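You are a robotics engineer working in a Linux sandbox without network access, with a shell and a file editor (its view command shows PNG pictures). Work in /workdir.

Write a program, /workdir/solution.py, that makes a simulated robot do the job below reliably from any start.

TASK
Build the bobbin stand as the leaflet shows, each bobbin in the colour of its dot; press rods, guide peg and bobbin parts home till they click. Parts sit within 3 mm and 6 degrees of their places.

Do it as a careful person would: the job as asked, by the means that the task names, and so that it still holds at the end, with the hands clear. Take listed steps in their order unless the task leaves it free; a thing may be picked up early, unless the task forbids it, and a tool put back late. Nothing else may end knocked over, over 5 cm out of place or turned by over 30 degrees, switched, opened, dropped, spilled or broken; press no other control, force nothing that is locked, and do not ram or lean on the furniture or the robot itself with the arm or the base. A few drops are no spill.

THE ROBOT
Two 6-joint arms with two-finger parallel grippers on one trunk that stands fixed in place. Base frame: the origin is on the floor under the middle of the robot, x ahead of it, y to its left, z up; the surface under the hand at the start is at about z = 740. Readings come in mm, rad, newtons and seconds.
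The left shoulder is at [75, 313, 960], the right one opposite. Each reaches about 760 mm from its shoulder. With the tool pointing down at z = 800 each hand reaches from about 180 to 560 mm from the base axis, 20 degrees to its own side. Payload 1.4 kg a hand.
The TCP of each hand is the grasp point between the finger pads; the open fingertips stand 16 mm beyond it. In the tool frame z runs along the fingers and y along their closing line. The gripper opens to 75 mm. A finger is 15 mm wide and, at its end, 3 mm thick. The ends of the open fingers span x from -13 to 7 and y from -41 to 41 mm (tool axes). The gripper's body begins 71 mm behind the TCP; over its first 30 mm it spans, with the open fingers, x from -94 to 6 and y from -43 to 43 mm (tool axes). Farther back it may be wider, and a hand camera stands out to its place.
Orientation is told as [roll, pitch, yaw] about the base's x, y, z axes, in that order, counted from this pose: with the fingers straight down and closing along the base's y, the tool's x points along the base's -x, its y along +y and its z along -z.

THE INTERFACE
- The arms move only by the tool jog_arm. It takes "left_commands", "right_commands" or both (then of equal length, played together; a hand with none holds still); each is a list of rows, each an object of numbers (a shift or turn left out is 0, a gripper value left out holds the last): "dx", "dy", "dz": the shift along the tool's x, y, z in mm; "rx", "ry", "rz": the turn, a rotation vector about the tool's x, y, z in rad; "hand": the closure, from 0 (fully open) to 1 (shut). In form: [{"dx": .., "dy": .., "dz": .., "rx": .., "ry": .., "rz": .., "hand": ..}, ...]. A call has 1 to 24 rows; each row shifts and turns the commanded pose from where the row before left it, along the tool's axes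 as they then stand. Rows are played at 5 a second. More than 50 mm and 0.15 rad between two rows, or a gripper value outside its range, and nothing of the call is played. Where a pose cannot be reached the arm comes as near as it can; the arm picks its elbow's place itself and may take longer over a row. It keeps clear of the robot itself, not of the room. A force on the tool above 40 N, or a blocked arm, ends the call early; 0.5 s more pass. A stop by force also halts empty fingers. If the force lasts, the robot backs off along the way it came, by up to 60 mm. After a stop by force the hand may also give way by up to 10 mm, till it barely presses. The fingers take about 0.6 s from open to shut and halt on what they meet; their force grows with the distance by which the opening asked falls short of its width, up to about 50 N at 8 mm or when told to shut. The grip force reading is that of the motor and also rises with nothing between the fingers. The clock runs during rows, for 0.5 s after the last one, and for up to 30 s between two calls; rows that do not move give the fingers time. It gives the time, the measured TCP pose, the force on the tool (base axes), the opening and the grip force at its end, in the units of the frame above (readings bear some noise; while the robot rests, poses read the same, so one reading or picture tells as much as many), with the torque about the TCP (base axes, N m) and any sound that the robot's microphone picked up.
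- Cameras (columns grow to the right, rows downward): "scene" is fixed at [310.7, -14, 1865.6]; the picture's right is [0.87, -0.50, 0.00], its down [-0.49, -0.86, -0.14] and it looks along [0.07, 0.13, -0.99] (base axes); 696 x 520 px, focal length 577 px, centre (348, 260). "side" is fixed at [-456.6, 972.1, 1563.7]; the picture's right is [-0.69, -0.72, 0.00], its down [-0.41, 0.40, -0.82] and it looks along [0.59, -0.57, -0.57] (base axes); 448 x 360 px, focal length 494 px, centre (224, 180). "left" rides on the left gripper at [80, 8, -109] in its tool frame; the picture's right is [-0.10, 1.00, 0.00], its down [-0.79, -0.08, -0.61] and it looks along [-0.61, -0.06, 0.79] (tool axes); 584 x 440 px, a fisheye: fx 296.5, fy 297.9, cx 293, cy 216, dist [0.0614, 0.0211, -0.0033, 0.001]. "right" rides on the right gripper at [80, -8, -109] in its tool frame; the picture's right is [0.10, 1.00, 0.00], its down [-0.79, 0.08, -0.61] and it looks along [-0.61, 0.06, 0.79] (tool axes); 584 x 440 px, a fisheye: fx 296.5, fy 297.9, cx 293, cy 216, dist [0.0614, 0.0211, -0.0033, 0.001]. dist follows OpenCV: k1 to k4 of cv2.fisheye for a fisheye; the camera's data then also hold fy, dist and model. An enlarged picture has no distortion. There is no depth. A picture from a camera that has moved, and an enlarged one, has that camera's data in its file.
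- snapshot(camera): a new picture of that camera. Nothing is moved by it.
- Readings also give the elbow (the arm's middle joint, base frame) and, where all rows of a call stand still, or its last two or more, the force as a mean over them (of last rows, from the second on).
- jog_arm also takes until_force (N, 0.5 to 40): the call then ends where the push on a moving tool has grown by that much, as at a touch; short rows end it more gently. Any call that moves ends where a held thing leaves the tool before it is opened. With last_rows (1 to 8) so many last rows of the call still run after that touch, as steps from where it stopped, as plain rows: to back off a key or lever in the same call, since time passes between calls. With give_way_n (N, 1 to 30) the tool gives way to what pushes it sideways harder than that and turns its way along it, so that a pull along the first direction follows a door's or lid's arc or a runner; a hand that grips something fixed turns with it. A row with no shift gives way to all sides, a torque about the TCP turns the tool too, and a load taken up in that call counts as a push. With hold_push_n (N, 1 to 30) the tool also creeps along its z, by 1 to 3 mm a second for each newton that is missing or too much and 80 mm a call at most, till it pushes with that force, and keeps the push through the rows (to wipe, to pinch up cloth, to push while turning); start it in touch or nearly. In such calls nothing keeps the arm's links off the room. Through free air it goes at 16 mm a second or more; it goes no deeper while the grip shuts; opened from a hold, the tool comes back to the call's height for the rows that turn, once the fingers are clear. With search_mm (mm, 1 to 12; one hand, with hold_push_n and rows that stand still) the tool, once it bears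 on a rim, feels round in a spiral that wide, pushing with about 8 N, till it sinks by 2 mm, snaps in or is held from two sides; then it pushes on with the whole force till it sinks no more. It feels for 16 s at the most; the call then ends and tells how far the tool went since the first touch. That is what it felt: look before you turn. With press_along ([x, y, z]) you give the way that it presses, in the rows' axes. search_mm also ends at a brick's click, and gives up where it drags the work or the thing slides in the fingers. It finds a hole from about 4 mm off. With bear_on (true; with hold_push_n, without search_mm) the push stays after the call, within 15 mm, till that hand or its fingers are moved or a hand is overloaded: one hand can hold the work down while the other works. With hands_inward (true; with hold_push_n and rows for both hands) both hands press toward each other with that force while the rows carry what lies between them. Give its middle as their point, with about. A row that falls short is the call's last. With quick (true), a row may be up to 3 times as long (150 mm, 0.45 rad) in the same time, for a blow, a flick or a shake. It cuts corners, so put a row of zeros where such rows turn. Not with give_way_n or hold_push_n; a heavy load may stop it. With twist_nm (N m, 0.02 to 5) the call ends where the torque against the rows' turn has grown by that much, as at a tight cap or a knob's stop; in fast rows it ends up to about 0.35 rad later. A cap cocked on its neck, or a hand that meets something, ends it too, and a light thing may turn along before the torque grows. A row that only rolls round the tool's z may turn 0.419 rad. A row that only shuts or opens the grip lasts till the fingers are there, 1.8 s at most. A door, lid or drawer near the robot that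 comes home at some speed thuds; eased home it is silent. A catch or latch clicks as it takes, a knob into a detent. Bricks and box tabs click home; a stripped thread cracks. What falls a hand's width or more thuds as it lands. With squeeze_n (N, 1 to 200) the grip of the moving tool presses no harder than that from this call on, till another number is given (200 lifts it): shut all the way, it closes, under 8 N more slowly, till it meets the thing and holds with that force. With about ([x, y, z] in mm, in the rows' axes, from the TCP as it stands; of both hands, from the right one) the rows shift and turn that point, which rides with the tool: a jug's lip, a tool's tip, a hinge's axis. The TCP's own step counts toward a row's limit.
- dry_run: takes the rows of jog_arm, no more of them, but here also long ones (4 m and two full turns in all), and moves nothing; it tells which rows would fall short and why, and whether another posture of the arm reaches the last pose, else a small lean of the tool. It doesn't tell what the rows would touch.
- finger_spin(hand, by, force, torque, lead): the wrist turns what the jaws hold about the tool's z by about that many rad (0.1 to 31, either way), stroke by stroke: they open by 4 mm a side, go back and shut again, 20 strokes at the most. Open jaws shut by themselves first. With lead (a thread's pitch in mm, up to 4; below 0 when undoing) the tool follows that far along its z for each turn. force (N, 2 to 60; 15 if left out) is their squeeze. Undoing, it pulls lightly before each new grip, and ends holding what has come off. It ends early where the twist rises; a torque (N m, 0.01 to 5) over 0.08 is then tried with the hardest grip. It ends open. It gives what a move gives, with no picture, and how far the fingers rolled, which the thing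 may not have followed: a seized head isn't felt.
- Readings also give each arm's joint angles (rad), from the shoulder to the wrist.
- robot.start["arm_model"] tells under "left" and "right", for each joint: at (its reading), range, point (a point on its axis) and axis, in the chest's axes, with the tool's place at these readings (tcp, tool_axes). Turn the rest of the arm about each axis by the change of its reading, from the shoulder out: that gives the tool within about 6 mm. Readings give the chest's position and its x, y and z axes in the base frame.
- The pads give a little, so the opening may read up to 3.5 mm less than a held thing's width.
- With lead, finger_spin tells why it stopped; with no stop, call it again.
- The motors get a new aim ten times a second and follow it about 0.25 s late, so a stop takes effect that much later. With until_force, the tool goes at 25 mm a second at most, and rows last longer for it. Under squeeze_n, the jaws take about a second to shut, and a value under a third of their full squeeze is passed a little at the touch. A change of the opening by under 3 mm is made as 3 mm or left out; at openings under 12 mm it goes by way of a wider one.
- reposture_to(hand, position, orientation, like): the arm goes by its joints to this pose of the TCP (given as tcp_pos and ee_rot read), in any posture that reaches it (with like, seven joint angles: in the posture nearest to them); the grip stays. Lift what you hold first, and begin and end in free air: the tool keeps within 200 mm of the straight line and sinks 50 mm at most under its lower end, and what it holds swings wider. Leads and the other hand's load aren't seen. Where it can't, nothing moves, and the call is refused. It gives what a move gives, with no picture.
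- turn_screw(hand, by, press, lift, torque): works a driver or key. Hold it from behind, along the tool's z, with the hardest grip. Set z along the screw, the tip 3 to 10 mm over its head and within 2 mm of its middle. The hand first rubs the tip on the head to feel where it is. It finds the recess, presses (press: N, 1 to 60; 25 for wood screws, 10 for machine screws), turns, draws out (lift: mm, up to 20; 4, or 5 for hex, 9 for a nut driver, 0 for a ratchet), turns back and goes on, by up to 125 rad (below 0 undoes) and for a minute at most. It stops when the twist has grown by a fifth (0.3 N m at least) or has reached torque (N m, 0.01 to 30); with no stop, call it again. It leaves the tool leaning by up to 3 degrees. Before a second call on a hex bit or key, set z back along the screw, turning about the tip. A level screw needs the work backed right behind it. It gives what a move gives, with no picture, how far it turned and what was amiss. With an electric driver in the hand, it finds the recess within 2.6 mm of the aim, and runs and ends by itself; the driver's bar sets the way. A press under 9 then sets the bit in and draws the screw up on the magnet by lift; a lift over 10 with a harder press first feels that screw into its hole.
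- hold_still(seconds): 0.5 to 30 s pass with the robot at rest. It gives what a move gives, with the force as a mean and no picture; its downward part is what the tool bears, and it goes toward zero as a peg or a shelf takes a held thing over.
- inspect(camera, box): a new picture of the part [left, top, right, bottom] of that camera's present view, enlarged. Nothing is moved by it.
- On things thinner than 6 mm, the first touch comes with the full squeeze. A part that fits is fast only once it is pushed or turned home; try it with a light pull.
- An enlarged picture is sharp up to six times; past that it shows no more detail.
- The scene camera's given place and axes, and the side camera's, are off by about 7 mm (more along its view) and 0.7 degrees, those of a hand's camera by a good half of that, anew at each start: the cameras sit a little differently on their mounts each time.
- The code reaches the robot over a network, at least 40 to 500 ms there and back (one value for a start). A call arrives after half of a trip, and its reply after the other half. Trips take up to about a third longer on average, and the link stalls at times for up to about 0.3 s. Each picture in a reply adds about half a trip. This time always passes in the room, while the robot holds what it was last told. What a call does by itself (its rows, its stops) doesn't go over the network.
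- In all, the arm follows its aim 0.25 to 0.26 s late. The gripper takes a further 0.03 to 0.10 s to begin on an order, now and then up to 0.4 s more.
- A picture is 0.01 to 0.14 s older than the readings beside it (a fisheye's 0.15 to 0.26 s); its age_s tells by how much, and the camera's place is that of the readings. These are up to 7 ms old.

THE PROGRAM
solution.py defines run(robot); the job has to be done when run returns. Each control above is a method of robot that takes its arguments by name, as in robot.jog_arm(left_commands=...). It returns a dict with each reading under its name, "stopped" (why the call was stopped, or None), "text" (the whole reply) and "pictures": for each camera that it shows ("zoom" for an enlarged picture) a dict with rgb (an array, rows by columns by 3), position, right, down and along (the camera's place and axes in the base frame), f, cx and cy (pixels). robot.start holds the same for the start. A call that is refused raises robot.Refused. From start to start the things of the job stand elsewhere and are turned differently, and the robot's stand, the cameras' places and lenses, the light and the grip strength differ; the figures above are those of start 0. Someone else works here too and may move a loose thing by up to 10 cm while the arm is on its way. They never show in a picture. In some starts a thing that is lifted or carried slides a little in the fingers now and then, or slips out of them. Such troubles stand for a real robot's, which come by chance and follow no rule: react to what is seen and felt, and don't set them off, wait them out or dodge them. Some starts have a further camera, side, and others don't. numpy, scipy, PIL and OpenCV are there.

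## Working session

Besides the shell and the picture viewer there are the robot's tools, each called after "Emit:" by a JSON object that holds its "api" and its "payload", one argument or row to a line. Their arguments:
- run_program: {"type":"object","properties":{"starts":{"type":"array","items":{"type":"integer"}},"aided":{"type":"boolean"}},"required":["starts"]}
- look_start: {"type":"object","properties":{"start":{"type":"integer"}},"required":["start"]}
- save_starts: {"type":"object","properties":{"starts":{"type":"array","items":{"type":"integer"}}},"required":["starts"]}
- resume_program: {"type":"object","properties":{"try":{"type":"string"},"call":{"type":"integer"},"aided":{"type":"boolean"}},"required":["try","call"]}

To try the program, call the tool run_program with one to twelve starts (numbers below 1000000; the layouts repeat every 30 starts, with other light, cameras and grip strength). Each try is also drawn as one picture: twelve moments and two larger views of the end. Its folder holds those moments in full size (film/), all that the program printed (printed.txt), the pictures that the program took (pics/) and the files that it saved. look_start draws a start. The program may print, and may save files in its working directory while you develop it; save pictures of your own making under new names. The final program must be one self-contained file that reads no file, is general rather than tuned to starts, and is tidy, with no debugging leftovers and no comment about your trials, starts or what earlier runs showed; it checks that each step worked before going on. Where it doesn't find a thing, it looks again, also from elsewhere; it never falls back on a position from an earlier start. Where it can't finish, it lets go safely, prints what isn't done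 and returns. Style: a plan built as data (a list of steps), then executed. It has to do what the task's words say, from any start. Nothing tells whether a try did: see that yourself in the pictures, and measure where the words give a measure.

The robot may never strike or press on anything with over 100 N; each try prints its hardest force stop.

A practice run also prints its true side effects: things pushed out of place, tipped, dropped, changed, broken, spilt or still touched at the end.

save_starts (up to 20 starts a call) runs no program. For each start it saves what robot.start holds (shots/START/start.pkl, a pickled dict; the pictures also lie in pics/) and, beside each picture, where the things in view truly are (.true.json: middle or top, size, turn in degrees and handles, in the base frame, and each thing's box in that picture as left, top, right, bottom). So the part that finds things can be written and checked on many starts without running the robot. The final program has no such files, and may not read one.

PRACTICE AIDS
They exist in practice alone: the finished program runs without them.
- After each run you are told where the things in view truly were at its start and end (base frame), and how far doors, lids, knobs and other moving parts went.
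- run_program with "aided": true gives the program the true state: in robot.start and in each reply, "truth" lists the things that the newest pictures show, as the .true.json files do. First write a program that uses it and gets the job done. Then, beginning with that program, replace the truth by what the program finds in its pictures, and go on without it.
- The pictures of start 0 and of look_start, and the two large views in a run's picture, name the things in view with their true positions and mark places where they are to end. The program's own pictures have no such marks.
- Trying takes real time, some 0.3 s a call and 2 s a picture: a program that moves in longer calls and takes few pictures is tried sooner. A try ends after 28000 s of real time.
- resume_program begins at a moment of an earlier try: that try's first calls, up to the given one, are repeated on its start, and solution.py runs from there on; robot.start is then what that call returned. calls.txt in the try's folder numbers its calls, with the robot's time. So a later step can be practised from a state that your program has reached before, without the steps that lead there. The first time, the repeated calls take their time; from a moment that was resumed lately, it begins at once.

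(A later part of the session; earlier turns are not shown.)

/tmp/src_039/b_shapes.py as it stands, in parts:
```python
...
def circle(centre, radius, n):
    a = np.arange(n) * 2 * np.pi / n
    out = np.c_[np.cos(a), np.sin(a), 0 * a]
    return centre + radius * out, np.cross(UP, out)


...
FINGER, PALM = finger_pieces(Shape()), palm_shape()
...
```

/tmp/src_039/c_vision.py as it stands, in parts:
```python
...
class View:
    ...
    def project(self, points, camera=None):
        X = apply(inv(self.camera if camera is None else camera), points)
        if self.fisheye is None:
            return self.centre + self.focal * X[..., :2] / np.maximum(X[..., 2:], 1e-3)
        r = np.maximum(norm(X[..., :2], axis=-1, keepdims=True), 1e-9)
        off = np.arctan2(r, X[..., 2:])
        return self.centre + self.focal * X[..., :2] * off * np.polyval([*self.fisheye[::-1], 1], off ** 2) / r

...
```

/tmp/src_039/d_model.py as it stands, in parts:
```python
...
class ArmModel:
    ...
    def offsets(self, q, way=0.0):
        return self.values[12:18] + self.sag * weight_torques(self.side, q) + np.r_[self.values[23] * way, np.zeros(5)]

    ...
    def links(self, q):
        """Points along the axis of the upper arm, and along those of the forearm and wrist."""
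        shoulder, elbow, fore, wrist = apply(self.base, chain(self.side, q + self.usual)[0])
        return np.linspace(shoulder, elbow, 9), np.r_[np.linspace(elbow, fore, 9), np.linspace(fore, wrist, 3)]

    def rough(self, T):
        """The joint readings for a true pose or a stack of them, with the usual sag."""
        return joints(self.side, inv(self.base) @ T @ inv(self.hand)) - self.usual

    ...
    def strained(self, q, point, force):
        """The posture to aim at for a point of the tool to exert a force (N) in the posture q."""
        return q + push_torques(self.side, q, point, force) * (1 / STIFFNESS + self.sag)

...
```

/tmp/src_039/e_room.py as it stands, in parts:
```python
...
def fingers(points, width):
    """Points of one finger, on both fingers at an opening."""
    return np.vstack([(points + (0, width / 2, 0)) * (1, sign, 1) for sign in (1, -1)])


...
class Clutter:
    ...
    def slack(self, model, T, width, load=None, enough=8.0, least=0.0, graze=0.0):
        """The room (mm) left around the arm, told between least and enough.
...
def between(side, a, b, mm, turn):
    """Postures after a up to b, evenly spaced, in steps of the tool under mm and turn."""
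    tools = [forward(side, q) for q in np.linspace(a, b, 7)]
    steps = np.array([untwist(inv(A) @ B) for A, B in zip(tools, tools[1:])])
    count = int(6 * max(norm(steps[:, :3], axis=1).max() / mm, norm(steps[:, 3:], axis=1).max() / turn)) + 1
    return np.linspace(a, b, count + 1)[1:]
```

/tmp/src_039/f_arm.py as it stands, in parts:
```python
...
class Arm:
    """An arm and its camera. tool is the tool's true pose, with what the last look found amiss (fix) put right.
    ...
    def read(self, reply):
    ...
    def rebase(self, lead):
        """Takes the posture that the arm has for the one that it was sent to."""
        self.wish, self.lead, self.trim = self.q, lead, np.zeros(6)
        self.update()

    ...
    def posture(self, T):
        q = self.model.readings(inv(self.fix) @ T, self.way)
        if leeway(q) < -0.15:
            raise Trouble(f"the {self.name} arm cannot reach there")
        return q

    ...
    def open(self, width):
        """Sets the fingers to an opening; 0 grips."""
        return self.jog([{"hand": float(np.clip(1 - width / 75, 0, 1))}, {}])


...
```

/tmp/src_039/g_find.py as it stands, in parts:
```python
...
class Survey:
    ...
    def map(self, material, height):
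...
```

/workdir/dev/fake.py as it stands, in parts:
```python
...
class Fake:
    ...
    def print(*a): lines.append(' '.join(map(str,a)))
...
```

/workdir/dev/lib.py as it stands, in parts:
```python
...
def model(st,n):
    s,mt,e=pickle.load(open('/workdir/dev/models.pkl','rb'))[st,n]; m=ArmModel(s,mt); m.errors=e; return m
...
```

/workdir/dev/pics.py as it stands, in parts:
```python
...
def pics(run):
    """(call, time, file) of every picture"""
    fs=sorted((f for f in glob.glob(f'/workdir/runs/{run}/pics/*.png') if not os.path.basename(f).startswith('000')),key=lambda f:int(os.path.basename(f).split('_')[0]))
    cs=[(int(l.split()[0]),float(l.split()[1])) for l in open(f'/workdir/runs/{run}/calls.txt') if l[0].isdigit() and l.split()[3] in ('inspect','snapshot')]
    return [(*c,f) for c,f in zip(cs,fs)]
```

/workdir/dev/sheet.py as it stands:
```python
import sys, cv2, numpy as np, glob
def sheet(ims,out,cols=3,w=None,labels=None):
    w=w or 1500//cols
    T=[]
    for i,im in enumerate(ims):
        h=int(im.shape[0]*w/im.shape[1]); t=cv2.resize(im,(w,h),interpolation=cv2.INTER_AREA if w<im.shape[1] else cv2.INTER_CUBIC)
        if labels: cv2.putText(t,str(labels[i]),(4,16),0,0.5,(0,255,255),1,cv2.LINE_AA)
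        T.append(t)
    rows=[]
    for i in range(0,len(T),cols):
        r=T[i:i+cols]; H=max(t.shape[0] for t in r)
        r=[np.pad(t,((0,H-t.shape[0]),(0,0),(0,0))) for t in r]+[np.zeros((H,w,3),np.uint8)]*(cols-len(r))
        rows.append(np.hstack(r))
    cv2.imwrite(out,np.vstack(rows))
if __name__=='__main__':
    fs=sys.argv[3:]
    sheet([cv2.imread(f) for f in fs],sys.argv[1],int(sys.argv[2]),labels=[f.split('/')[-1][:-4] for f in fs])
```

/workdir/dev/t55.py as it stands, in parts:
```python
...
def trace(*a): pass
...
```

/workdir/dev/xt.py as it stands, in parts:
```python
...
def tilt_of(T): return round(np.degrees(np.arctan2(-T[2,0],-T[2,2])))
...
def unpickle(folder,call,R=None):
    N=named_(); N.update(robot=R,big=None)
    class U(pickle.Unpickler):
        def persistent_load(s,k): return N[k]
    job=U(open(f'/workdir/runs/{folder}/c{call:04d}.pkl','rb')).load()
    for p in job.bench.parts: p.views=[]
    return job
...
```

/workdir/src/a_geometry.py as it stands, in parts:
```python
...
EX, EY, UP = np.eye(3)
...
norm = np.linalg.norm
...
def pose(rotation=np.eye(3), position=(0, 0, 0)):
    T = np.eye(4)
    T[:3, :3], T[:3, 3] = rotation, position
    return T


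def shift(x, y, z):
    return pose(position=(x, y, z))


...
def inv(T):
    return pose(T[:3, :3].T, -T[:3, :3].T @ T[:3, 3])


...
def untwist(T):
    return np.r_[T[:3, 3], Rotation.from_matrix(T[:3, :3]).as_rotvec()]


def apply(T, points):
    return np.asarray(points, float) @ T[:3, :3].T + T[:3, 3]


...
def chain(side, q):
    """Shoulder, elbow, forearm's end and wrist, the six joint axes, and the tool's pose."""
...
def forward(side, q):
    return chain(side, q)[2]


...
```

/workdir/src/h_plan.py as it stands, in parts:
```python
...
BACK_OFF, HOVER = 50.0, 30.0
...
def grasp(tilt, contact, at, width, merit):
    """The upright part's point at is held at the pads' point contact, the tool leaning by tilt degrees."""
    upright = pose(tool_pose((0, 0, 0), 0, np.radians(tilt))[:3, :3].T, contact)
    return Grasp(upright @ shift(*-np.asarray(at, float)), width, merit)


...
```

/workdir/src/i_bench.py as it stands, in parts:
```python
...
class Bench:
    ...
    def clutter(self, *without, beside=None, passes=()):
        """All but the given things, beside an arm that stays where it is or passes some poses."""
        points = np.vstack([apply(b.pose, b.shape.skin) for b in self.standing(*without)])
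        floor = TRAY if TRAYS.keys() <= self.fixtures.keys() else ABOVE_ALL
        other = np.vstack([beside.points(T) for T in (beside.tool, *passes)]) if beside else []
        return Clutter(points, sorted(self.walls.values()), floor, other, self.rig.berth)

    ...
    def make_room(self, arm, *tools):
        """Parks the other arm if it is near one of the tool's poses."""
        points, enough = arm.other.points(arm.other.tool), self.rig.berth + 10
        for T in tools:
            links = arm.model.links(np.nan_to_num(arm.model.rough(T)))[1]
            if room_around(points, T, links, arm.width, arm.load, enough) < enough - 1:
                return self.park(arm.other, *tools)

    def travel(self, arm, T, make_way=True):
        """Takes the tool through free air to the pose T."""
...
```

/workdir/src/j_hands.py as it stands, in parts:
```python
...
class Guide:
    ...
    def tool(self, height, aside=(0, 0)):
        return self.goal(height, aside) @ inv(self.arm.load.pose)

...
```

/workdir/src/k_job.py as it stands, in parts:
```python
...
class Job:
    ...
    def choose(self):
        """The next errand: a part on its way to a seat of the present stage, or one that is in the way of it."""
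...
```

```bash
cd /workdir; cat > dev/t60.py <<'E'
# deflection at the greatest press force, blocked or not
exec(open('dev/lib.py').read()); exec(open('dev/xt.py').read().split('run_=run')[0])
import re
rows=[]
for f in sorted(glob.glob(f'runs/{sys.argv[1]}_start*/trace.txt')):
    L=open(f).read().split('\n'); folder=f.split('/')[1]
    for i,l in enumerate(L):
        if not l.startswith('CHECKPOINT'): continue
        F=0; blocked=snap=False
        for m in L[i+1:]:
            if m.startswith(('CHECKPOINT','===','TROUBLE')): break
            w=m.split()
            if w and w[0]=='bear' and float(w[1])>=12: F=max(F,float(w[1]))
            if 'blocked' in m and F: blocked=True; F+=4
            if 'snap' in m: snap=True
        if F<16: continue
        job=unpickle(folder,int(l.split()[1]))
        if not job.errand: continue
        st,p,mv=job.errand; a=mv.arm; q=a.model.rough(mv.place.tool); qs=a.model.strained(q,mv.grasp.pose[:3,3],-F*UP)
        d=untwist(inv(forward(a.side,q))@forward(a.side,qs))
        rows.append((np.abs(qs-q).max(),f"{folder[4:]} {p} t{tilt_of(mv.place.tool)} F{F:.0f} dq {(qs-q).round(2)} mm {norm(d[:3]):.0f} rad {norm(d[3:]):.2f} {'BLOCKED' if blocked else ''} {'snap' if snap else ''}"))
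for _,r in sorted(rows)[::-1][:34]: print(r)
E
python dev/t60.py 039
```

```text
start12 orange core t70 F24 dq [ 0.    0.16  0.1   0.54 -0.    0.  ] mm 249 rad 0.80 BLOCKED snap
start14 purple core t70 F20 dq [ 0.    0.15  0.1   0.46  0.   -0.01] mm 236 rad 0.71 BLOCKED snap
start15 teal core t70 F20 dq [ 0.    0.14  0.1   0.45  0.01 -0.  ] mm 223 rad 0.69  snap
start15 purple core t70 F20 dq [ 0.    0.15  0.1   0.45  0.   -0.  ] mm 231 rad 0.70  snap
start8 teal core t70 F20 dq [ 0.    0.13  0.09  0.45  0.01 -0.  ] mm 207 rad 0.66  snap
start19 teal core t70 F20 dq [ 0.    0.16  0.11  0.45 -0.01 -0.  ] mm 246 rad 0.71 BLOCKED 
start8 orange core t70 F20 dq [ 0.    0.13  0.09  0.45  0.01 -0.  ] mm 213 rad 0.67  snap
start19 purple core t70 F20 dq [ 0.    0.15  0.1   0.45  0.01 -0.  ] mm 235 rad 0.70  snap
start12 purple core t70 F20 dq [ 0.    0.13  0.09  0.44  0.03 -0.  ] mm 207 rad 0.67  snap
start3 teal core t70 F20 dq [ 0.    0.12  0.08  0.43  0.05 -0.  ] mm 185 rad 0.63  snap
start14 orange core t62 F20 dq [ 0.    0.14  0.1   0.42  0.01 -0.01] mm 212 rad 0.65  snap
start14 teal core t62 F20 dq [ 0.    0.14  0.1   0.42  0.01 -0.01] mm 216 rad 0.66  snap
start16 orange core t55 F24 dq [ 0.    0.15  0.11  0.41  0.08 -0.  ] mm 210 rad 0.68  snap
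start15 orange core t62 F20 dq [ 0.    0.14  0.1   0.41  0.01 -0.  ] mm 209 rad 0.64  snap
start10 orange core t62 F20 dq [0.   0.12 0.09 0.39 0.03 0.  ] mm 186 rad 0.61  snap
start19 teal core t45 F24 dq [ 0.    0.16  0.11  0.39 -0.02 -0.01] mm 207 rad 0.66  snap
start12 teal core t55 F20 dq [ 0.    0.13  0.09  0.36 -0.    0.  ] mm 184 rad 0.58  snap
start16 purple core t55 F20 dq [ 0.    0.15  0.1   0.36 -0.01 -0.  ] mm 205 rad 0.61  snap
start9 purple core t62 F20 dq [ 0.    0.14  0.09  0.36  0.06 -0.01] mm 191 rad 0.59  snap
start17 teal core t-50 F20 dq [ 0.    0.12  0.06  0.01 -0.36 -0.  ] mm 122 rad 0.40  snap
start10 purple core t70 F16 dq [ 0.    0.11  0.07  0.35 -0.01  0.  ] mm 175 rad 0.54  snap
start18 purple core t-50 F20 dq [ 0.    0.08  0.05  0.01  0.35 -0.  ] mm 94 rad 0.38  snap
start19 guide peg t62 F16 dq [ 0.    0.1   0.07  0.35 -0.02 -0.  ] mm 163 rad 0.52  snap
start3 orange core t-75 F16 dq [0.   0.09 0.04 0.03 0.34 0.  ] mm 103 rad 0.37  snap
start8 guide peg t62 F16 dq [ 0.    0.09  0.06  0.33 -0.01 -0.  ] mm 147 rad 0.48  snap
start3 purple core t62 F20 dq [ 0.    0.12  0.09  0.33 -0.12 -0.01] mm 163 rad 0.55  snap
start9 teal core t55 F20 dq [ 0.    0.12  0.08  0.33  0.04 -0.01] mm 165 rad 0.53  snap
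start9 guide peg t62 F16 dq [0.   0.11 0.07 0.33 0.05 0.  ] mm 160 rad 0.51  snap
start18 teal core t-40 F20 dq [ 0.    0.09  0.05 -0.    0.32  0.  ] mm 96 rad 0.35  snap
start17 orange core t-40 F20 dq [0.   0.09 0.05 0.01 0.32 0.  ] mm 95 rad 0.35  snap
start6 purple core t55 F16 dq [0.   0.1  0.08 0.3  0.01 0.  ] mm 149 rad 0.48  snap
start6 teal core t62 F20 dq [ 0.    0.14  0.09  0.3  -0.14  0.  ] mm 179 rad 0.55  snap
start3 guide peg t-50 F16 dq [ 0.    0.1   0.05  0.03 -0.29  0.  ] mm 113 rad 0.35  snap
start19 rod t55 F16 dq [ 0.    0.12  0.08  0.29  0.01 -0.  ] mm 171 rad 0.49  snap
```

```bash
cd /workdir; sed -n 596,640p runs/039_start9/trace.txt | sed 's/  */ /g; s/\[ /[/g; s/ \]/]/g' | cut -c1-150; grep -n -E "^ *4(7[7-9]|8[0-9])\b" runs/039_start9/calls.txt | cut -c1-260
```

```text
CHECKPOINT 477 cpu 98
plank 0.91 140
 plank moved by 0.54
=== purple core right -0.66 -36 55 seat 729.5
 followed [4. -8. 5. 4. 7. 1.]
!! 742.3 None stopped in row 19 (right hand): the arm was blocked; the commanded pose is now the measured one
TROUBLE a move was stopped: stopped in row 19 (right hand): the arm was blocked; the commanded pose is now the measured one
plank 0.94 140
 plank moved by 1.13
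=== purple core right -0.9 -19 70 seat 742.3
 followed [4. -3. -6. 6. 0. 2.]
round 0.09 70 [2.87 3.21 -0.21]
 neighbour orange core 0.83 59
 neighbour teal core 0.76 42
 neighbour rail 0.86 77
sharpen purple core 0.1 0.1 247 [-1.21 -0.27 -0.3 -0.42 0.7 -0.]
 pic 60
TROUBLE the purple core is not where it was
plank 0.94 176
 plank moved by 0.76
 followed [0. 5. -4. 6. 4. 0.]
 followed [0. 2. 3. 0. -3. -4.]
 followed [-7. -4. 6. -7. -5. -10.]
 followed [3. -1. -3. -2. 1. 6.]
 followed [1. 9. -6. 10. 1. 5.]
 followed [-5. -8. 8. -15. -2. -9.]
 followed [1. 9. -17. 13. -1. 0.]
 followed [3. -7. 4. -2. -2. 4.]
tray 1.11 0.77 370.0 -294.0 274.0
 guess purple core 0.99 0.79 [304.83 -305.46 762.6] 
 guess rail 0.99 0.76 [391.62 -292.32 755.5] 
 guess orange core 0.98 0.74 [224.19 -276.38 760.3] 
 guess teal core 0.93 0.74 [269.21 -392.7 761.82] 
 guess rail 0.72 0.85 [392.06 -271.06 755.48] taken
 guess rail 0.71 0.8 [396.69 -328.08 755.75] spare
 guess rod 1.0 0.15 [494.81 -363.91 819.59] spare
 guess rod 1.0 0.14 [483.45 -204.88 820.9] spare
 guess rod 1.0 0.14 [487.74 -253.43 820.35] spare
 guess orange core 0.58 0.55 [666.85 -9.32 775.53] spare
 guess rod 1.0 0.12 [490.76 -304.48 820.33] spare
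 guess purple core 0.71 0.38 [662.29 -110.41 775.78] spare
 guess teal core 0.57 0.27 [276.51 -370.63 762.33] spare
 guess purple core 0.53 0.28 [301.11 -328.71 761.01] spare
 guess orange core 0.51 0.28 [215.76 -257.19 762.99] taken
 guess orange core 0.51 0.27 [143.4 -223.73 757.01] spare
477:477 730.2 s inspect
478:478 730.8 s snapshot
479:479 733.4 s jog_arm
480:480 737.9 s jog_arm
481:481 742.3 s jog_arm
482:482 742.4 s snapshot
483:483 744.9 s jog_arm
484:484 750.6 s jog_arm
485:485 752.8 s jog_arm
486:486 753.0 s snapshot
487:487 753.2 s inspect
488:488 753.5 s snapshot
489:489 754.8 s jog_arm
```

```bash
cd /workdir; cat > dev/t61.py <<'E'
exec(open('dev/lib.py').read()); exec(open('dev/xt.py').read().split('run_=run')[0])
def trace(*a): pass
job=unpickle('039_start9',477); b=job.bench
for p in b.parts: p.oriented=True
for a in b.arms: print(a.name,a.tool[:3,3],a.q,a.width)
st,p,mv=job.choose(); a=mv.arm; print(p,a.name,mv.pick.tool[:3,3],tilt_of(mv.pick.tool),a.posture(mv.pick.tool), p.middle)
ready=mv.pick.tool@shift(0,0,-BACK_OFF)
def follow(s,path,speed=44):
    print('FOLLOW',s.name,np.round(path,2))
    fine=np.vstack([between(s.side,x,y,speed,speed/350) for x,y in zip(path,path[1:])]); cl=b.clutter(beside=s.other)
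    for q in fine: T=s.model.tool(q); print('  ',T[:3,3].round(),q.round(2),round(cl.slack(s.model,T,s.width,None,60,-50)))
    s.q=path[-1]; s.rebase(np.zeros(6))
Arm.follow=follow
b.make_room(a,mv.pick.tool); b.travel(a,ready)
E
python dev/t61.py 2>&1 | tail -60; ls runs/039_start9 | head -20
```

```text
left [335.35  18.3  852.97] [0.5  0.55 1.76 0.82 1.14 1.51] 39.7
right [201.81 -12.17 976.01] [ 1.37 -0.11  2.18  0.53  2.43  0.88] 32.0
purple core right [ 302.27 -249.74  766.79] -36 [ 0.64  0.79  1.97  0.84  2.07 -0.84] [ 302.46 -253.26  761.93]
FOLLOW left [[ 0.5   0.55  1.76  0.82  1.14  1.51]
 [-0.12 -0.29  1.46  1.48  1.53 -0.1 ]
 [-0.1  -0.33  1.99  0.98  1.54 -0.08]]
   [347.  38. 882.] [0.45 0.48 1.74 0.87 1.18 1.37] 21
   [357.  60. 908.] [0.39 0.41 1.71 0.93 1.21 1.24] 39
   [364.  84. 934.] [0.34 0.34 1.68 0.98 1.24 1.11] 52
   [367. 110. 960.] [0.29 0.27 1.66 1.04 1.27 0.97] 52
   [367. 136. 984.] [0.24 0.2  1.63 1.09 1.31 0.84] 52
   [ 363.  163. 1008.] [0.19 0.13 1.61 1.15 1.34 0.7 ] 52
   [ 356.  190. 1031.] [0.14 0.06 1.58 1.2  1.37 0.57] 52
   [ 345.  217. 1053.] [ 0.08 -0.01  1.56  1.26  1.4   0.44] 52
   [ 331.  243. 1074.] [ 0.03 -0.08  1.53  1.31  1.43  0.3 ] 52
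   [ 313.  267. 1094.] [-0.02 -0.15  1.51  1.37  1.47  0.17] 52
   [ 293.  290. 1112.] [-0.07 -0.22  1.48  1.42  1.5   0.03] 52
   [ 270.  310. 1129.] [-0.12 -0.29  1.46  1.48  1.53 -0.1 ] 52
   [ 289.  311. 1093.] [-0.12 -0.3   1.64  1.31  1.54 -0.09] 52
   [ 302.  311. 1053.] [-0.11 -0.32  1.82  1.14  1.54 -0.09] 52
   [ 308.  310. 1011.] [-0.1  -0.33  1.99  0.98  1.54 -0.08] 52
FOLLOW right [[ 1.37 -0.11  2.18  0.53  2.43  0.88]
 [ 0.71  0.73  1.86  1.05  2.04 -0.77]]
   [210. -21. 964.] [ 1.34 -0.07  2.16  0.56  2.41  0.79] 30
   [219. -30. 952.] [ 1.3  -0.03  2.15  0.59  2.39  0.71] 31
   [227. -40. 942.] [1.27 0.02 2.13 0.61 2.37 0.62] 26
   [235. -50. 931.] [1.23 0.06 2.11 0.64 2.35 0.53] 22
   [242. -60. 922.] [1.2  0.11 2.1  0.67 2.33 0.45] 22
   [249. -71. 912.] [1.16 0.15 2.08 0.7  2.31 0.36] 21
   [256. -82. 903.] [1.13 0.2  2.06 0.72 2.29 0.27] 21
   [262. -94. 895.] [1.09 0.24 2.05 0.75 2.27 0.19] 24
   [ 268. -105.  887.] [1.06 0.28 2.03 0.78 2.25 0.1 ] 26
   [ 274. -117.  879.] [1.02 0.33 2.01 0.8  2.23 0.01] 28
   [ 279. -128.  871.] [ 0.99  0.37  2.    0.83  2.21 -0.07] 29
   [ 283. -140.  863.] [ 0.95  0.42  1.98  0.86  2.19 -0.16] 33
   [ 287. -151.  855.] [ 0.92  0.46  1.96  0.89  2.17 -0.25] 35
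   [ 291. -163.  848.] [ 0.88  0.51  1.95  0.91  2.15 -0.33] 35
   [ 294. -175.  840.] [ 0.85  0.55  1.93  0.94  2.13 -0.42] 33
   [ 297. -186.  832.] [ 0.81  0.59  1.91  0.97  2.1  -0.51] 34
   [ 299. -198.  824.] [ 0.78  0.64  1.9   0.99  2.08 -0.59] 33
   [ 300. -209.  816.] [ 0.74  0.68  1.88  1.02  2.06 -0.68] 24
   [ 301. -221.  807.] [ 0.71  0.73  1.86  1.05  2.04 -0.77] 13
c0091.pkl
c0129.pkl
c0134.pkl
c0147.pkl
c0181.pkl
c0197.pkl
c0225.pkl
c0241.pkl
c0272.pkl
c0288.pkl
c0322.pkl
c0340.pkl
c0378.pkl
c0390.pkl
c0428.pkl
c0441.pkl
c0477.pkl
c0520.pkl
c0560.pkl
c0575.pkl
```

```bash
cd /workdir; cat dev/pics.py; ls runs/039_start9/pics | wc -l; python - <<'E'
import sys; sys.path.insert(0,'dev')
from pics import pics
for c,t,f in pics('039_start9'):
    if 476<=c<=489: print(c,t,f)
E
```

```text
import re,glob,os
def pics(run):
    """(call, time, file) of every picture"""
    fs=sorted((f for f in glob.glob(f'/workdir/runs/{run}/pics/*.png') if not os.path.basename(f).startswith('000')),key=lambda f:int(os.path.basename(f).split('_')[0]))
    cs=[(int(l.split()[0]),float(l.split()[1])) for l in open(f'/workdir/runs/{run}/calls.txt') if l[0].isdigit() and l.split()[3] in ('inspect','snapshot')]
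    return [(*c,f) for c,f in zip(cs,fs)]
2652
476 730.0 /workdir/runs/039_start9/pics/518_right.png
477 730.2 /workdir/runs/039_start9/pics/519_zoom.png
478 730.8 /workdir/runs/039_start9/pics/520_scene.png
482 742.4 /workdir/runs/039_start9/pics/524_scene.png
486 753.0 /workdir/runs/039_start9/pics/528_right.png
487 753.2 /workdir/runs/039_start9/pics/529_zoom.png
488 753.5 /workdir/runs/039_start9/pics/530_scene.png
```

```bash
cd /workdir; python - <<'E'
import cv2,numpy as np
a=[cv2.imread(f'runs/039_start9/pics/{n}.png') for n in ('520_scene','524_scene')]
a=[cv2.resize(i[130:470,250:650],None,fx=1.7,fy=1.7,interpolation=cv2.INTER_CUBIC) for i in a]
cv2.imwrite('/tmp/v.png',np.hstack(a))
E
```

```text
(no output)
```

View /tmp/v.png

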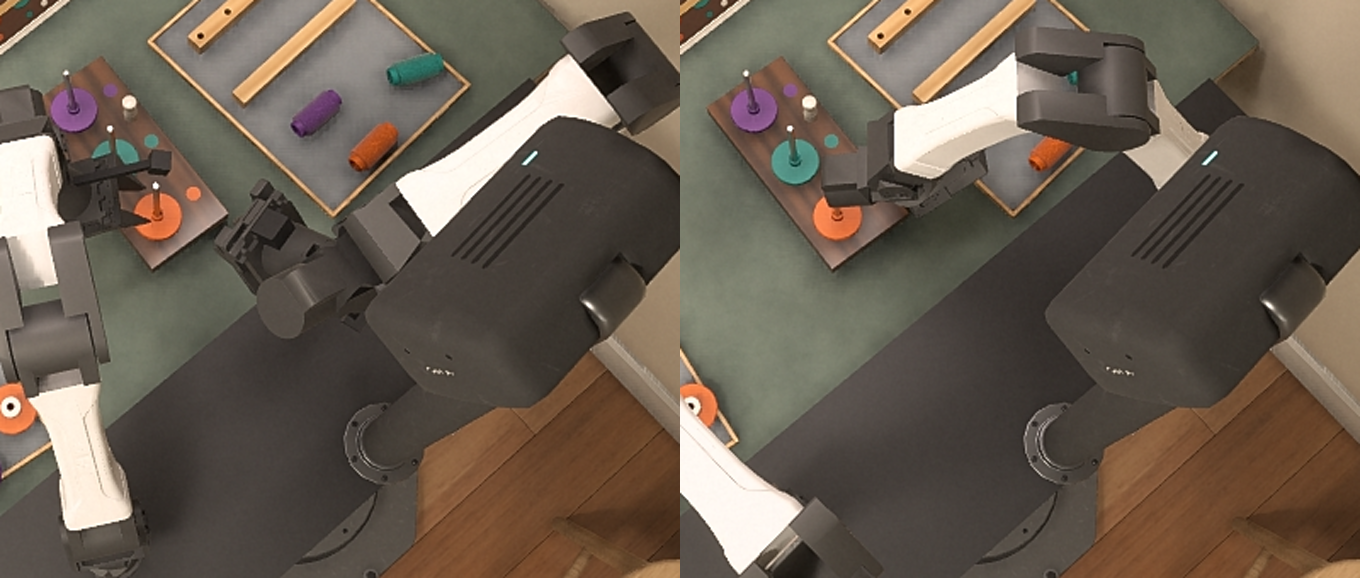

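```bash
cd /workdir; cat > dev/t62.py <<'E'
exec(open('dev/lib.py').read()); exec(open('dev/xt.py').read().split('run_=run')[0])
job=unpickle('039_start9',477); b=job.bench; a=b.arms[1]
im=cv2.imread('runs/039_start9/pics/524_scene.png'); k=3; im=cv2.resize(im,None,fx=k,fy=k,interpolation=cv2.INTER_CUBIC)
q0=np.array([1.37,-0.11,2.18,0.53,2.43,0.88]); q1=np.array([0.71,0.73,1.86,1.05,2.04,-0.77])
for f,col in ((0.7,(255,0,0)),(0.85,(0,255,255)),(1,(0,0,255))):
    q=q0+f*(q1-q0); T=a.model.tool(q)
    P=np.r_[np.vstack(a.model.links(q)),apply(T,PALM.corners),apply(T,fingers(FINGER.corners,57))]
    for u in b.scene.project(P): cv2.circle(im,tuple(int(x*k) for x in u),3,col,-1)
    print(f,np.vstack(a.model.links(q))[[8,17,20]].round())
cv2.imwrite('/tmp/v.png',im[110*k:330*k,270*k:560*k])
E
python dev/t62.py; grep -n "" runs/039_start9/calls.txt | sed -n 1,3p; ls runs/039_start9 | grep -v pkl; cat runs/039_start9/pics/524_scene.json | head -c 600
```

```text
0.7 [[ 118. -201. 1197.]
 [ 244.  -40. 1050.]
 [ 239.  -47.  976.]]
0.85 [[ 149. -190. 1180.]
 [ 282.  -50. 1018.]
 [ 268.  -65.  946.]]
1 [[ 180. -185. 1160.]
 [ 316.  -68.  983.]
 [ 293.  -88.  915.]]
1:1 0.2 s snapshot
2:2 3.2 s jog_arm
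3:3 3.3 s snapshot
calls.txt
film
film.png
pics
printed.txt
solution.py
trace.txt
v001_survey.jpg
v002_survey.jpg
v003_examine.jpg
v004_survey.jpg
v005_examine.jpg
v006_sharpen.jpg
v007_sharpen.jpg
v008_feel.jpg
v009_sharpen.jpg
v010_sharpen.jpg
v011_feel.jpg
v012_feel.jpg
v013_measure.jpg
v014_measure.jpg
v015_sharpen.jpg
v016_sharpen.jpg
v017_feel.jpg
v018_feel.jpg
v019_measure.jpg
v020_measure.jpg
v021_sharpen.jpg
v022_sharpen.jpg
v023_feel.jpg
v024_feel.jpg
v025_measure.jpg
v026_measure.jpg
v027_sharpen.jpg
v028_sharpen.jpg
v029_feel.jpg
v030_feel.jpg
v031_measure.jpg
v032_measure.jpg
v033_sharpen.jpg
v034_sharpen.jpg
v035_feel.jpg
v036_feel.jpg
v037_measure.jpg
v038_measure.jpg
v039_measure.jpg
v040_measure.jpg
v041_measure.jpg
v042_sharpen.jpg
v043_sharpen.jpg
v044_feel.jpg
v045_feel.jpg
v046_measure.jpg
v047_measure.jpg
v048_measure.jpg
v049_measure.jpg
v050_measure.jpg
v051_sharpen.jpg
v052_sharpen.jpg
v053_feel.jpg
v054_feel.jpg
v055_measure.jpg
v056_measure.jpg
v057_measure.jpg
v058_measure.jpg
v059_measure.jpg
v060_sharpen.jpg
v061_survey.jpg
v062_sharpen.jpg
v063_sharpen.jpg
v064_feel.jpg
v065_feel.jpg
v066_measure.jpg
v067_measure.jpg
v068_measure.jpg
v069_sharpen.jpg
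v070_sharpen.jpg
v071_feel.jpg
v072_feel.jpg
v073_measure.jpg
v074_measure.jpg
v075_measure.jpg
v076_sharpen.jpg
v077_sharpen.jpg
v078_feel.jpg
v079_feel.jpg
v080_measure.jpg
v081_measure.jpg
v082_measure.jpg
v083_sharpen.jpg
v084_sharpen.jpg
v085_feel.jpg
v086_feel.jpg
v087_measure.jpg
v088_measure.jpg
v089_measure.jpg
v090_measure.jpg
v091_sharpen.jpg
v092_sharpen.jpg
v093_feel.jpg
v094_feel.jpg
v095_measure.jpg
v096_measure.jpg
v097_measure.jpg
v098_measure.jpg
v099_measure.jpg
v100_measure.jpg
v101_measure.jpg
v102_feel.jpg
v103_measure.jpg
v104_measure.jpg
v105_measure.jpg
v106_measure.jpg
v107_measure.jpg
v108_measure.jpg
v109_measure.jpg
v110_measure.jpg
v111_measure.jpg
v112_feel.jpg
v113_measure.jpg
v114_measure.jpg
v115_measure.jpg
v116_measure.jpg
v117_measure.jpg
v118_measure.jpg
v119_measure.jpg
v120_measure.jpg
v121_feel.jpg
v122_measure.jpg
v123_measure.jpg
v124_measure.jpg
v125_measure.jpg
v126_sharpen.jpg
v127_sharpen.jpg
v128_feel.jpg
v129_measure.jpg
v130_measure.jpg
v131_measure.jpg
v132_measure.jpg
v133_feel.jpg
v134_measure.jpg
v135_sharpen.jpg
v136_sharpen.jpg
v137_feel.jpg
v138_measure.jpg
v139_measure.jpg
v140_measure.jpg
v141_measure.jpg
v142_feel.jpg
v143_measure.jpg
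v144_sharpen.jpg
v145_sharpen.jpg
v146_survey.jpg
v147_sharpen.jpg
v148_sharpen.jpg
v149_feel.jpg
v150_measure.jpg
v151_measure.jpg
v152_measure.jpg
v153_feel.jpg
v154_measure.jpg
v155_measure.jpg
v156_measure.jpg
v157_feel.jpg
v158_measure.jpg
v159_measure.jpg
v160_measure.jpg
v161_measure.jpg
v162_measure.jpg
v163_measure.jpg
v164_measure.jpg
v165_measure.jpg
v166_measure.jpg
v167_measure.jpg
v168_measure.jpg
v169_measure.jpg
v170_feel.jpg
v171_measure.jpg
v172_measure.jpg
v173_measure.jpg
v174_measure.jpg
v175_measure.jpg
v176_measure.jpg
v177_measure.jpg
v178_measure.jpg
v179_sharpen.jpg
v180_sharpen.jpg
v181_feel.jpg
v182_measure.jpg
v183_measure.jpg
v184_measure.jpg
v185_measure.jpg
v186_measure.jpg
v187_measure.jpg
v188_measure.jpg
v189_measure.jpg
v190_measure.jpg
v191_measure.jpg
v192_feel.jpg
v193_measure.jpg
v194_measure.jpg
v195_measure.jpg
v196_measure.jpg
v197_measure.jpg
v198_measure.jpg
v199_measure.jpg
v200_measure.jpg
v201_measure.jpg
v202_measure.jpg
v203_feel.jpg
v204_measure.jpg
v205_measure.jpg
v206_measure.jpg
v207_measure.jpg
v208_measure.jpg
v209_measure.jpg
v210_sharpen.jpg
v211_sharpen.jpg
v212_feel.jpg
v213_feel.jpg
v214_measure.jpg
v215_measure.jpg
v216_measure.jpg
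v217_measure.jpg
v218_measure.jpg
v219_measure.jpg
v220_measure.jpg
v221_measure.jpg
v222_survey.jpg
v223_survey.jpg
v224_survey.jpg
v225_survey.jpg
v226_survey.jpg
v227_survey.jpg
v228_survey.jpg
v229_survey.jpg
v230_survey.jpg
v231_survey.jpg
v232_survey.jpg
v233_survey.jpg
v234_survey.jpg
v235_survey.jpg
v236_survey.jpg
v237_survey.jpg
v238_survey.jpg
v239_survey.jpg
v240_survey.jpg
v241_survey.jpg
v242_survey.jpg
v243_survey.jpg
v244_survey.jpg
v245_survey.jpg
v246_survey.jpg
v247_survey.jpg
v248_survey.jpg
v249_survey.jpg
v250_survey.jpg
v251_survey.jpg
v252_survey.jpg
v253_survey.jpg
v254_survey.jpg
v255_survey.jpg
v256_survey.jpg
v257_survey.jpg
v258_survey.jpg
v259_survey.jpg
v260_survey.jpg
{"position": [-15.7, 265.7, 2183.2], "right": [-0.6392, -0.769, 0.0], "down": [-0.7355, 0.6113, -0.2922], "along": [0.2247, -0.1867, -0.9564], "f": 698.1, "cx": 348.0, "cy": 260.0, "age_s": 0.103}
```

View /tmp/v.png

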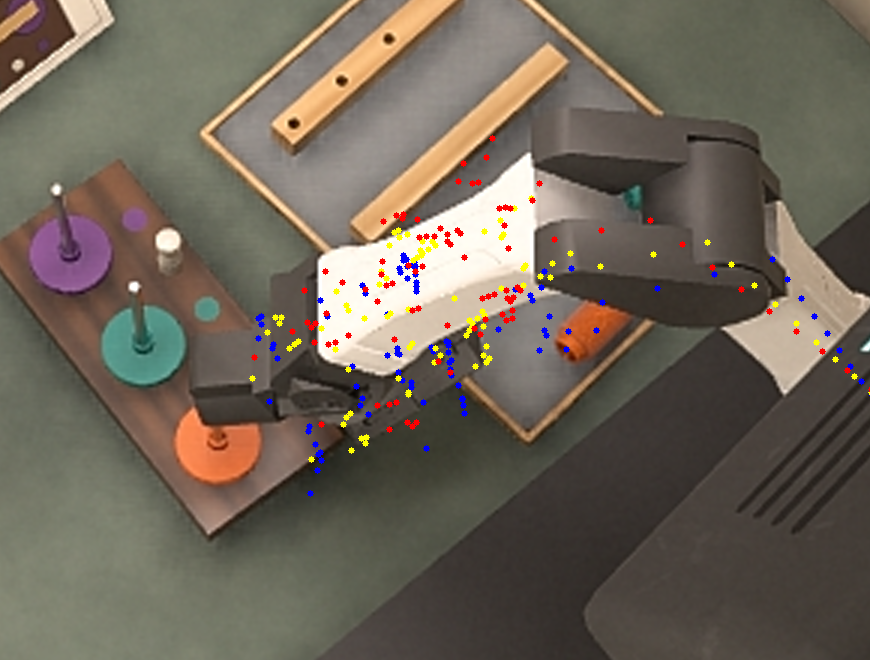

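```bash
cd /workdir; sed -n 86,156p src/a_geometry.py; grep -n "PALM\b\|FINGER =\|def gripper_shape" -A4 src/b_shapes.py | head -50
```

```text
SIDES = {"left": 1, "right": -1}
LOW = np.array([-2.583, -1.536, 0.035, -1.536, 0.035, -2.059])
HIGH = np.array([3.019, 2.059, 3.054, 1.536, 3.107, 2.059])
UPPER_ARM, FOREARM, KINK, WRIST, HAND, HAND_OFFSET = 264.0, 252.24, 0.24019, 74.0, 166.3, 44.0
STIFFNESS = np.array([80.0, 80, 80, 10, 10, 10])
FRICTION = np.array([1.8, 5.0, 2.5, 2.0, 2.2, 2.2]) / 1000
FINGERS_DOWN = np.diag([-1.0, 1.0, -1.0])


def column(side):
    return np.array([60.0, 300.0 * side, 960.0])


def chain(side, q):
    """Shoulder, elbow, forearm's end and wrist, the six joint axes, and the tool's pose."""
    out = np.array([np.cos(q[0]), -side * np.sin(q[0]), 0])
    across = np.array([-out[1], out[0], 0])
    pitch = q[1] + q[2] + q[3]
    upper, fore, link, hinge = (np.sin(a) * out + np.cos(a) * UP
                                for a in (q[1], q[1] + q[2] - KINK, pitch, pitch - np.pi / 2))
    points = column(side) + np.cumsum([20 * out, UPPER_ARM * upper, FOREARM * fore, WRIST * link], 0)
    z = np.sin(q[4]) * link - side * np.cos(q[4]) * across
    y = np.sin(q[4]) * across + side * np.cos(q[4]) * link
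    c, s = np.cos(q[5]), side * np.sin(q[5])
    x, y = -c * hinge - s * y, c * y - s * hinge
    axes = np.array([-side * UP, across, across, across, side * hinge, -side * z])
    return points, axes, pose(np.array([x, y, z]).T, points[3] + HAND * z + HAND_OFFSET * x)


def forward(side, q):
    return chain(side, q)[2]


def joints(side, T):
    """Joint angles for a tool pose or a stack of them; NaN where the arm is too short."""
    x, z = T[..., :3, 0], T[..., :3, 2]
    wrist = T[..., :3, 3] - HAND * z - HAND_OFFSET * x - column(side)
    turn = np.arctan2(wrist[..., 1], wrist[..., 0])
    c, s = np.cos(turn), np.sin(turn)
    z_out, z_across = z[..., 0] * c + z[..., 1] * s, z[..., 1] * c - z[..., 0] * s
    x_out, x_across = x[..., 0] * c + x[..., 1] * s, x[..., 1] * c - x[..., 0] * s
    pitch = np.arctan2(z_out, z[..., 2]) % (2 * np.pi)
    level = np.hypot(z_out, z[..., 2])
    roll = np.arctan2(-side * x_across, level * (x_out * np.cos(pitch) - x[..., 2] * np.sin(pitch)))
    r = np.hypot(wrist[..., 0], wrist[..., 1]) - 20 - WRIST * np.sin(pitch)
    h = wrist[..., 2] - WRIST * np.cos(pitch)
    cosine = (r * r + h * h - UPPER_ARM ** 2 - FOREARM ** 2) / (2 * UPPER_ARM * FOREARM)
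    bend = np.arccos(np.where(np.abs(cosine) < 1, cosine, np.nan))
    lift = np.arctan2(r, h) - np.arctan2(FOREARM * np.sin(bend), UPPER_ARM + FOREARM * np.cos(bend))
    return np.stack([-side * turn, lift, bend + KINK, pitch - lift - bend - KINK,
                     np.arctan2(level, -side * z_across), roll], -1)


def leeway(q):
    """How far (rad) a posture is from the joints' ends and from the stretched elbow."""
    room = np.minimum(np.minimum(q - LOW, HIGH - q).min(-1), q[..., 2] - KINK - 0.2)
    return np.nan_to_num(room, nan=-1.0)


def weight_torques(side, q):
    """The torque (N m) that the links' weight puts on each joint."""
    (shoulder, elbow, fore, wrist), axes, T = chain(side, q)
    centres = np.array([(shoulder + elbow) / 2, (elbow + fore) / 2, (fore + wrist) / 2,
                        wrist + 20 * T[:3, 2], wrist + 70 * T[:3, 2] + 8 * T[:3, 0]])
    masses = np.triu(np.tile([1.3, 1.0, 0.45, 0.4, 0.7], (5, 1)))
    levers = masses @ centres - masses.sum(1)[:, None] * [shoulder, elbow, fore, wrist, wrist]
    return np.r_[0, 0.00981 * (levers[:, 0] * axes[1:, 1] - levers[:, 1] * axes[1:, 0])]


def push_torques(side, q, point, force):
148:def gripper_shape(width):
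149-    """What a gripper at an opening hides from a camera."""
150-    return finger_pieces(finger_pieces(hand_body(), 1, width / 2), -1, width / 2)
151-
152-
--
162:FINGER, PALM = finger_pieces(Shape()), palm_shape()
163-PLANK = plank_shape()
164-DISC_TRAY = tray_shape()
165-CORE_TRAY = tray_shape().box((-92, 106, 6), (92, 134, 30))
166-RACK_HOLES = [np.array([x, 120.0, 6]) for x in (-80, -30, 20, 80)]
```

```bash
cd /workdir; cat > dev/t63.py <<'E'
# overlay wrist axes on start pictures (side / scene) and on watcher pictures
exec(open('dev/lib.py').read()); exec(open('dev/xt.py').read().split('run_=run')[0])
from pics import pics
def overlay(im,proj,a,k):
    q=a.q+a.model.offsets(a.q); (sh,el,fo,wr),ax,T=chain(a.side,q); B=a.model.base
    h=a.side*ax[4]
    def line(p,r,col):
        u=proj(apply(B,np.linspace(p,r,10)))
        cv2.polylines(im,[(u*k).astype(np.int32)],False,col,1,cv2.LINE_AA)
    line(el,fo,(0,255,0)); line(fo,wr,(0,255,255)); line(wr,wr+100*T[:3,2],(255,0,255)); line(wr,wr+100*h,(0,0,255)); line(wr,wr-100*h,(255,0,0))
    for d in (-100,-75,-50,-25,25,50,75,100): cv2.circle(im,tuple((proj(apply(B,wr+d*h)[None])[0]*k).astype(int)),3,(0,0,255) if d>0 else (255,0,0),-1)
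    return proj(apply(B,wr)[None])[0]
tiles=[]
for run,cs in [(r,None) for r in sys.argv[1:]]:
    P={c:f for c,t,f in pics(run)}
    for f in sorted(glob.glob(f'runs/{run}/c0*.pkl'))[2:20]:
        c=int(f[-8:-4])
        if c+1 not in P or 'scene' not in P[c+1]: continue
        job=unpickle(run,c); b=job.bench; k=3
        if job.errand: continue
        im=cv2.resize(cv2.imread(P[c+1]),None,fx=k,fy=k,interpolation=cv2.INTER_CUBIC); im=(255*(im/255)**.6).astype(np.uint8)
        for a in b.arms:
            u=(overlay(im,b.scene.project,a,k)*k).astype(int); t=cv2.getRectSubPix(im,(400,400),tuple(map(float,u))); tiles.append(t)
tiles=tiles[:12]
cv2.imwrite('/tmp/v.png',np.vstack([np.hstack(tiles[i:i+4]) for i in range(0,len(tiles)-3,4)]))
E
python dev/t63.py 039_start9
```

```text
(no output)
```

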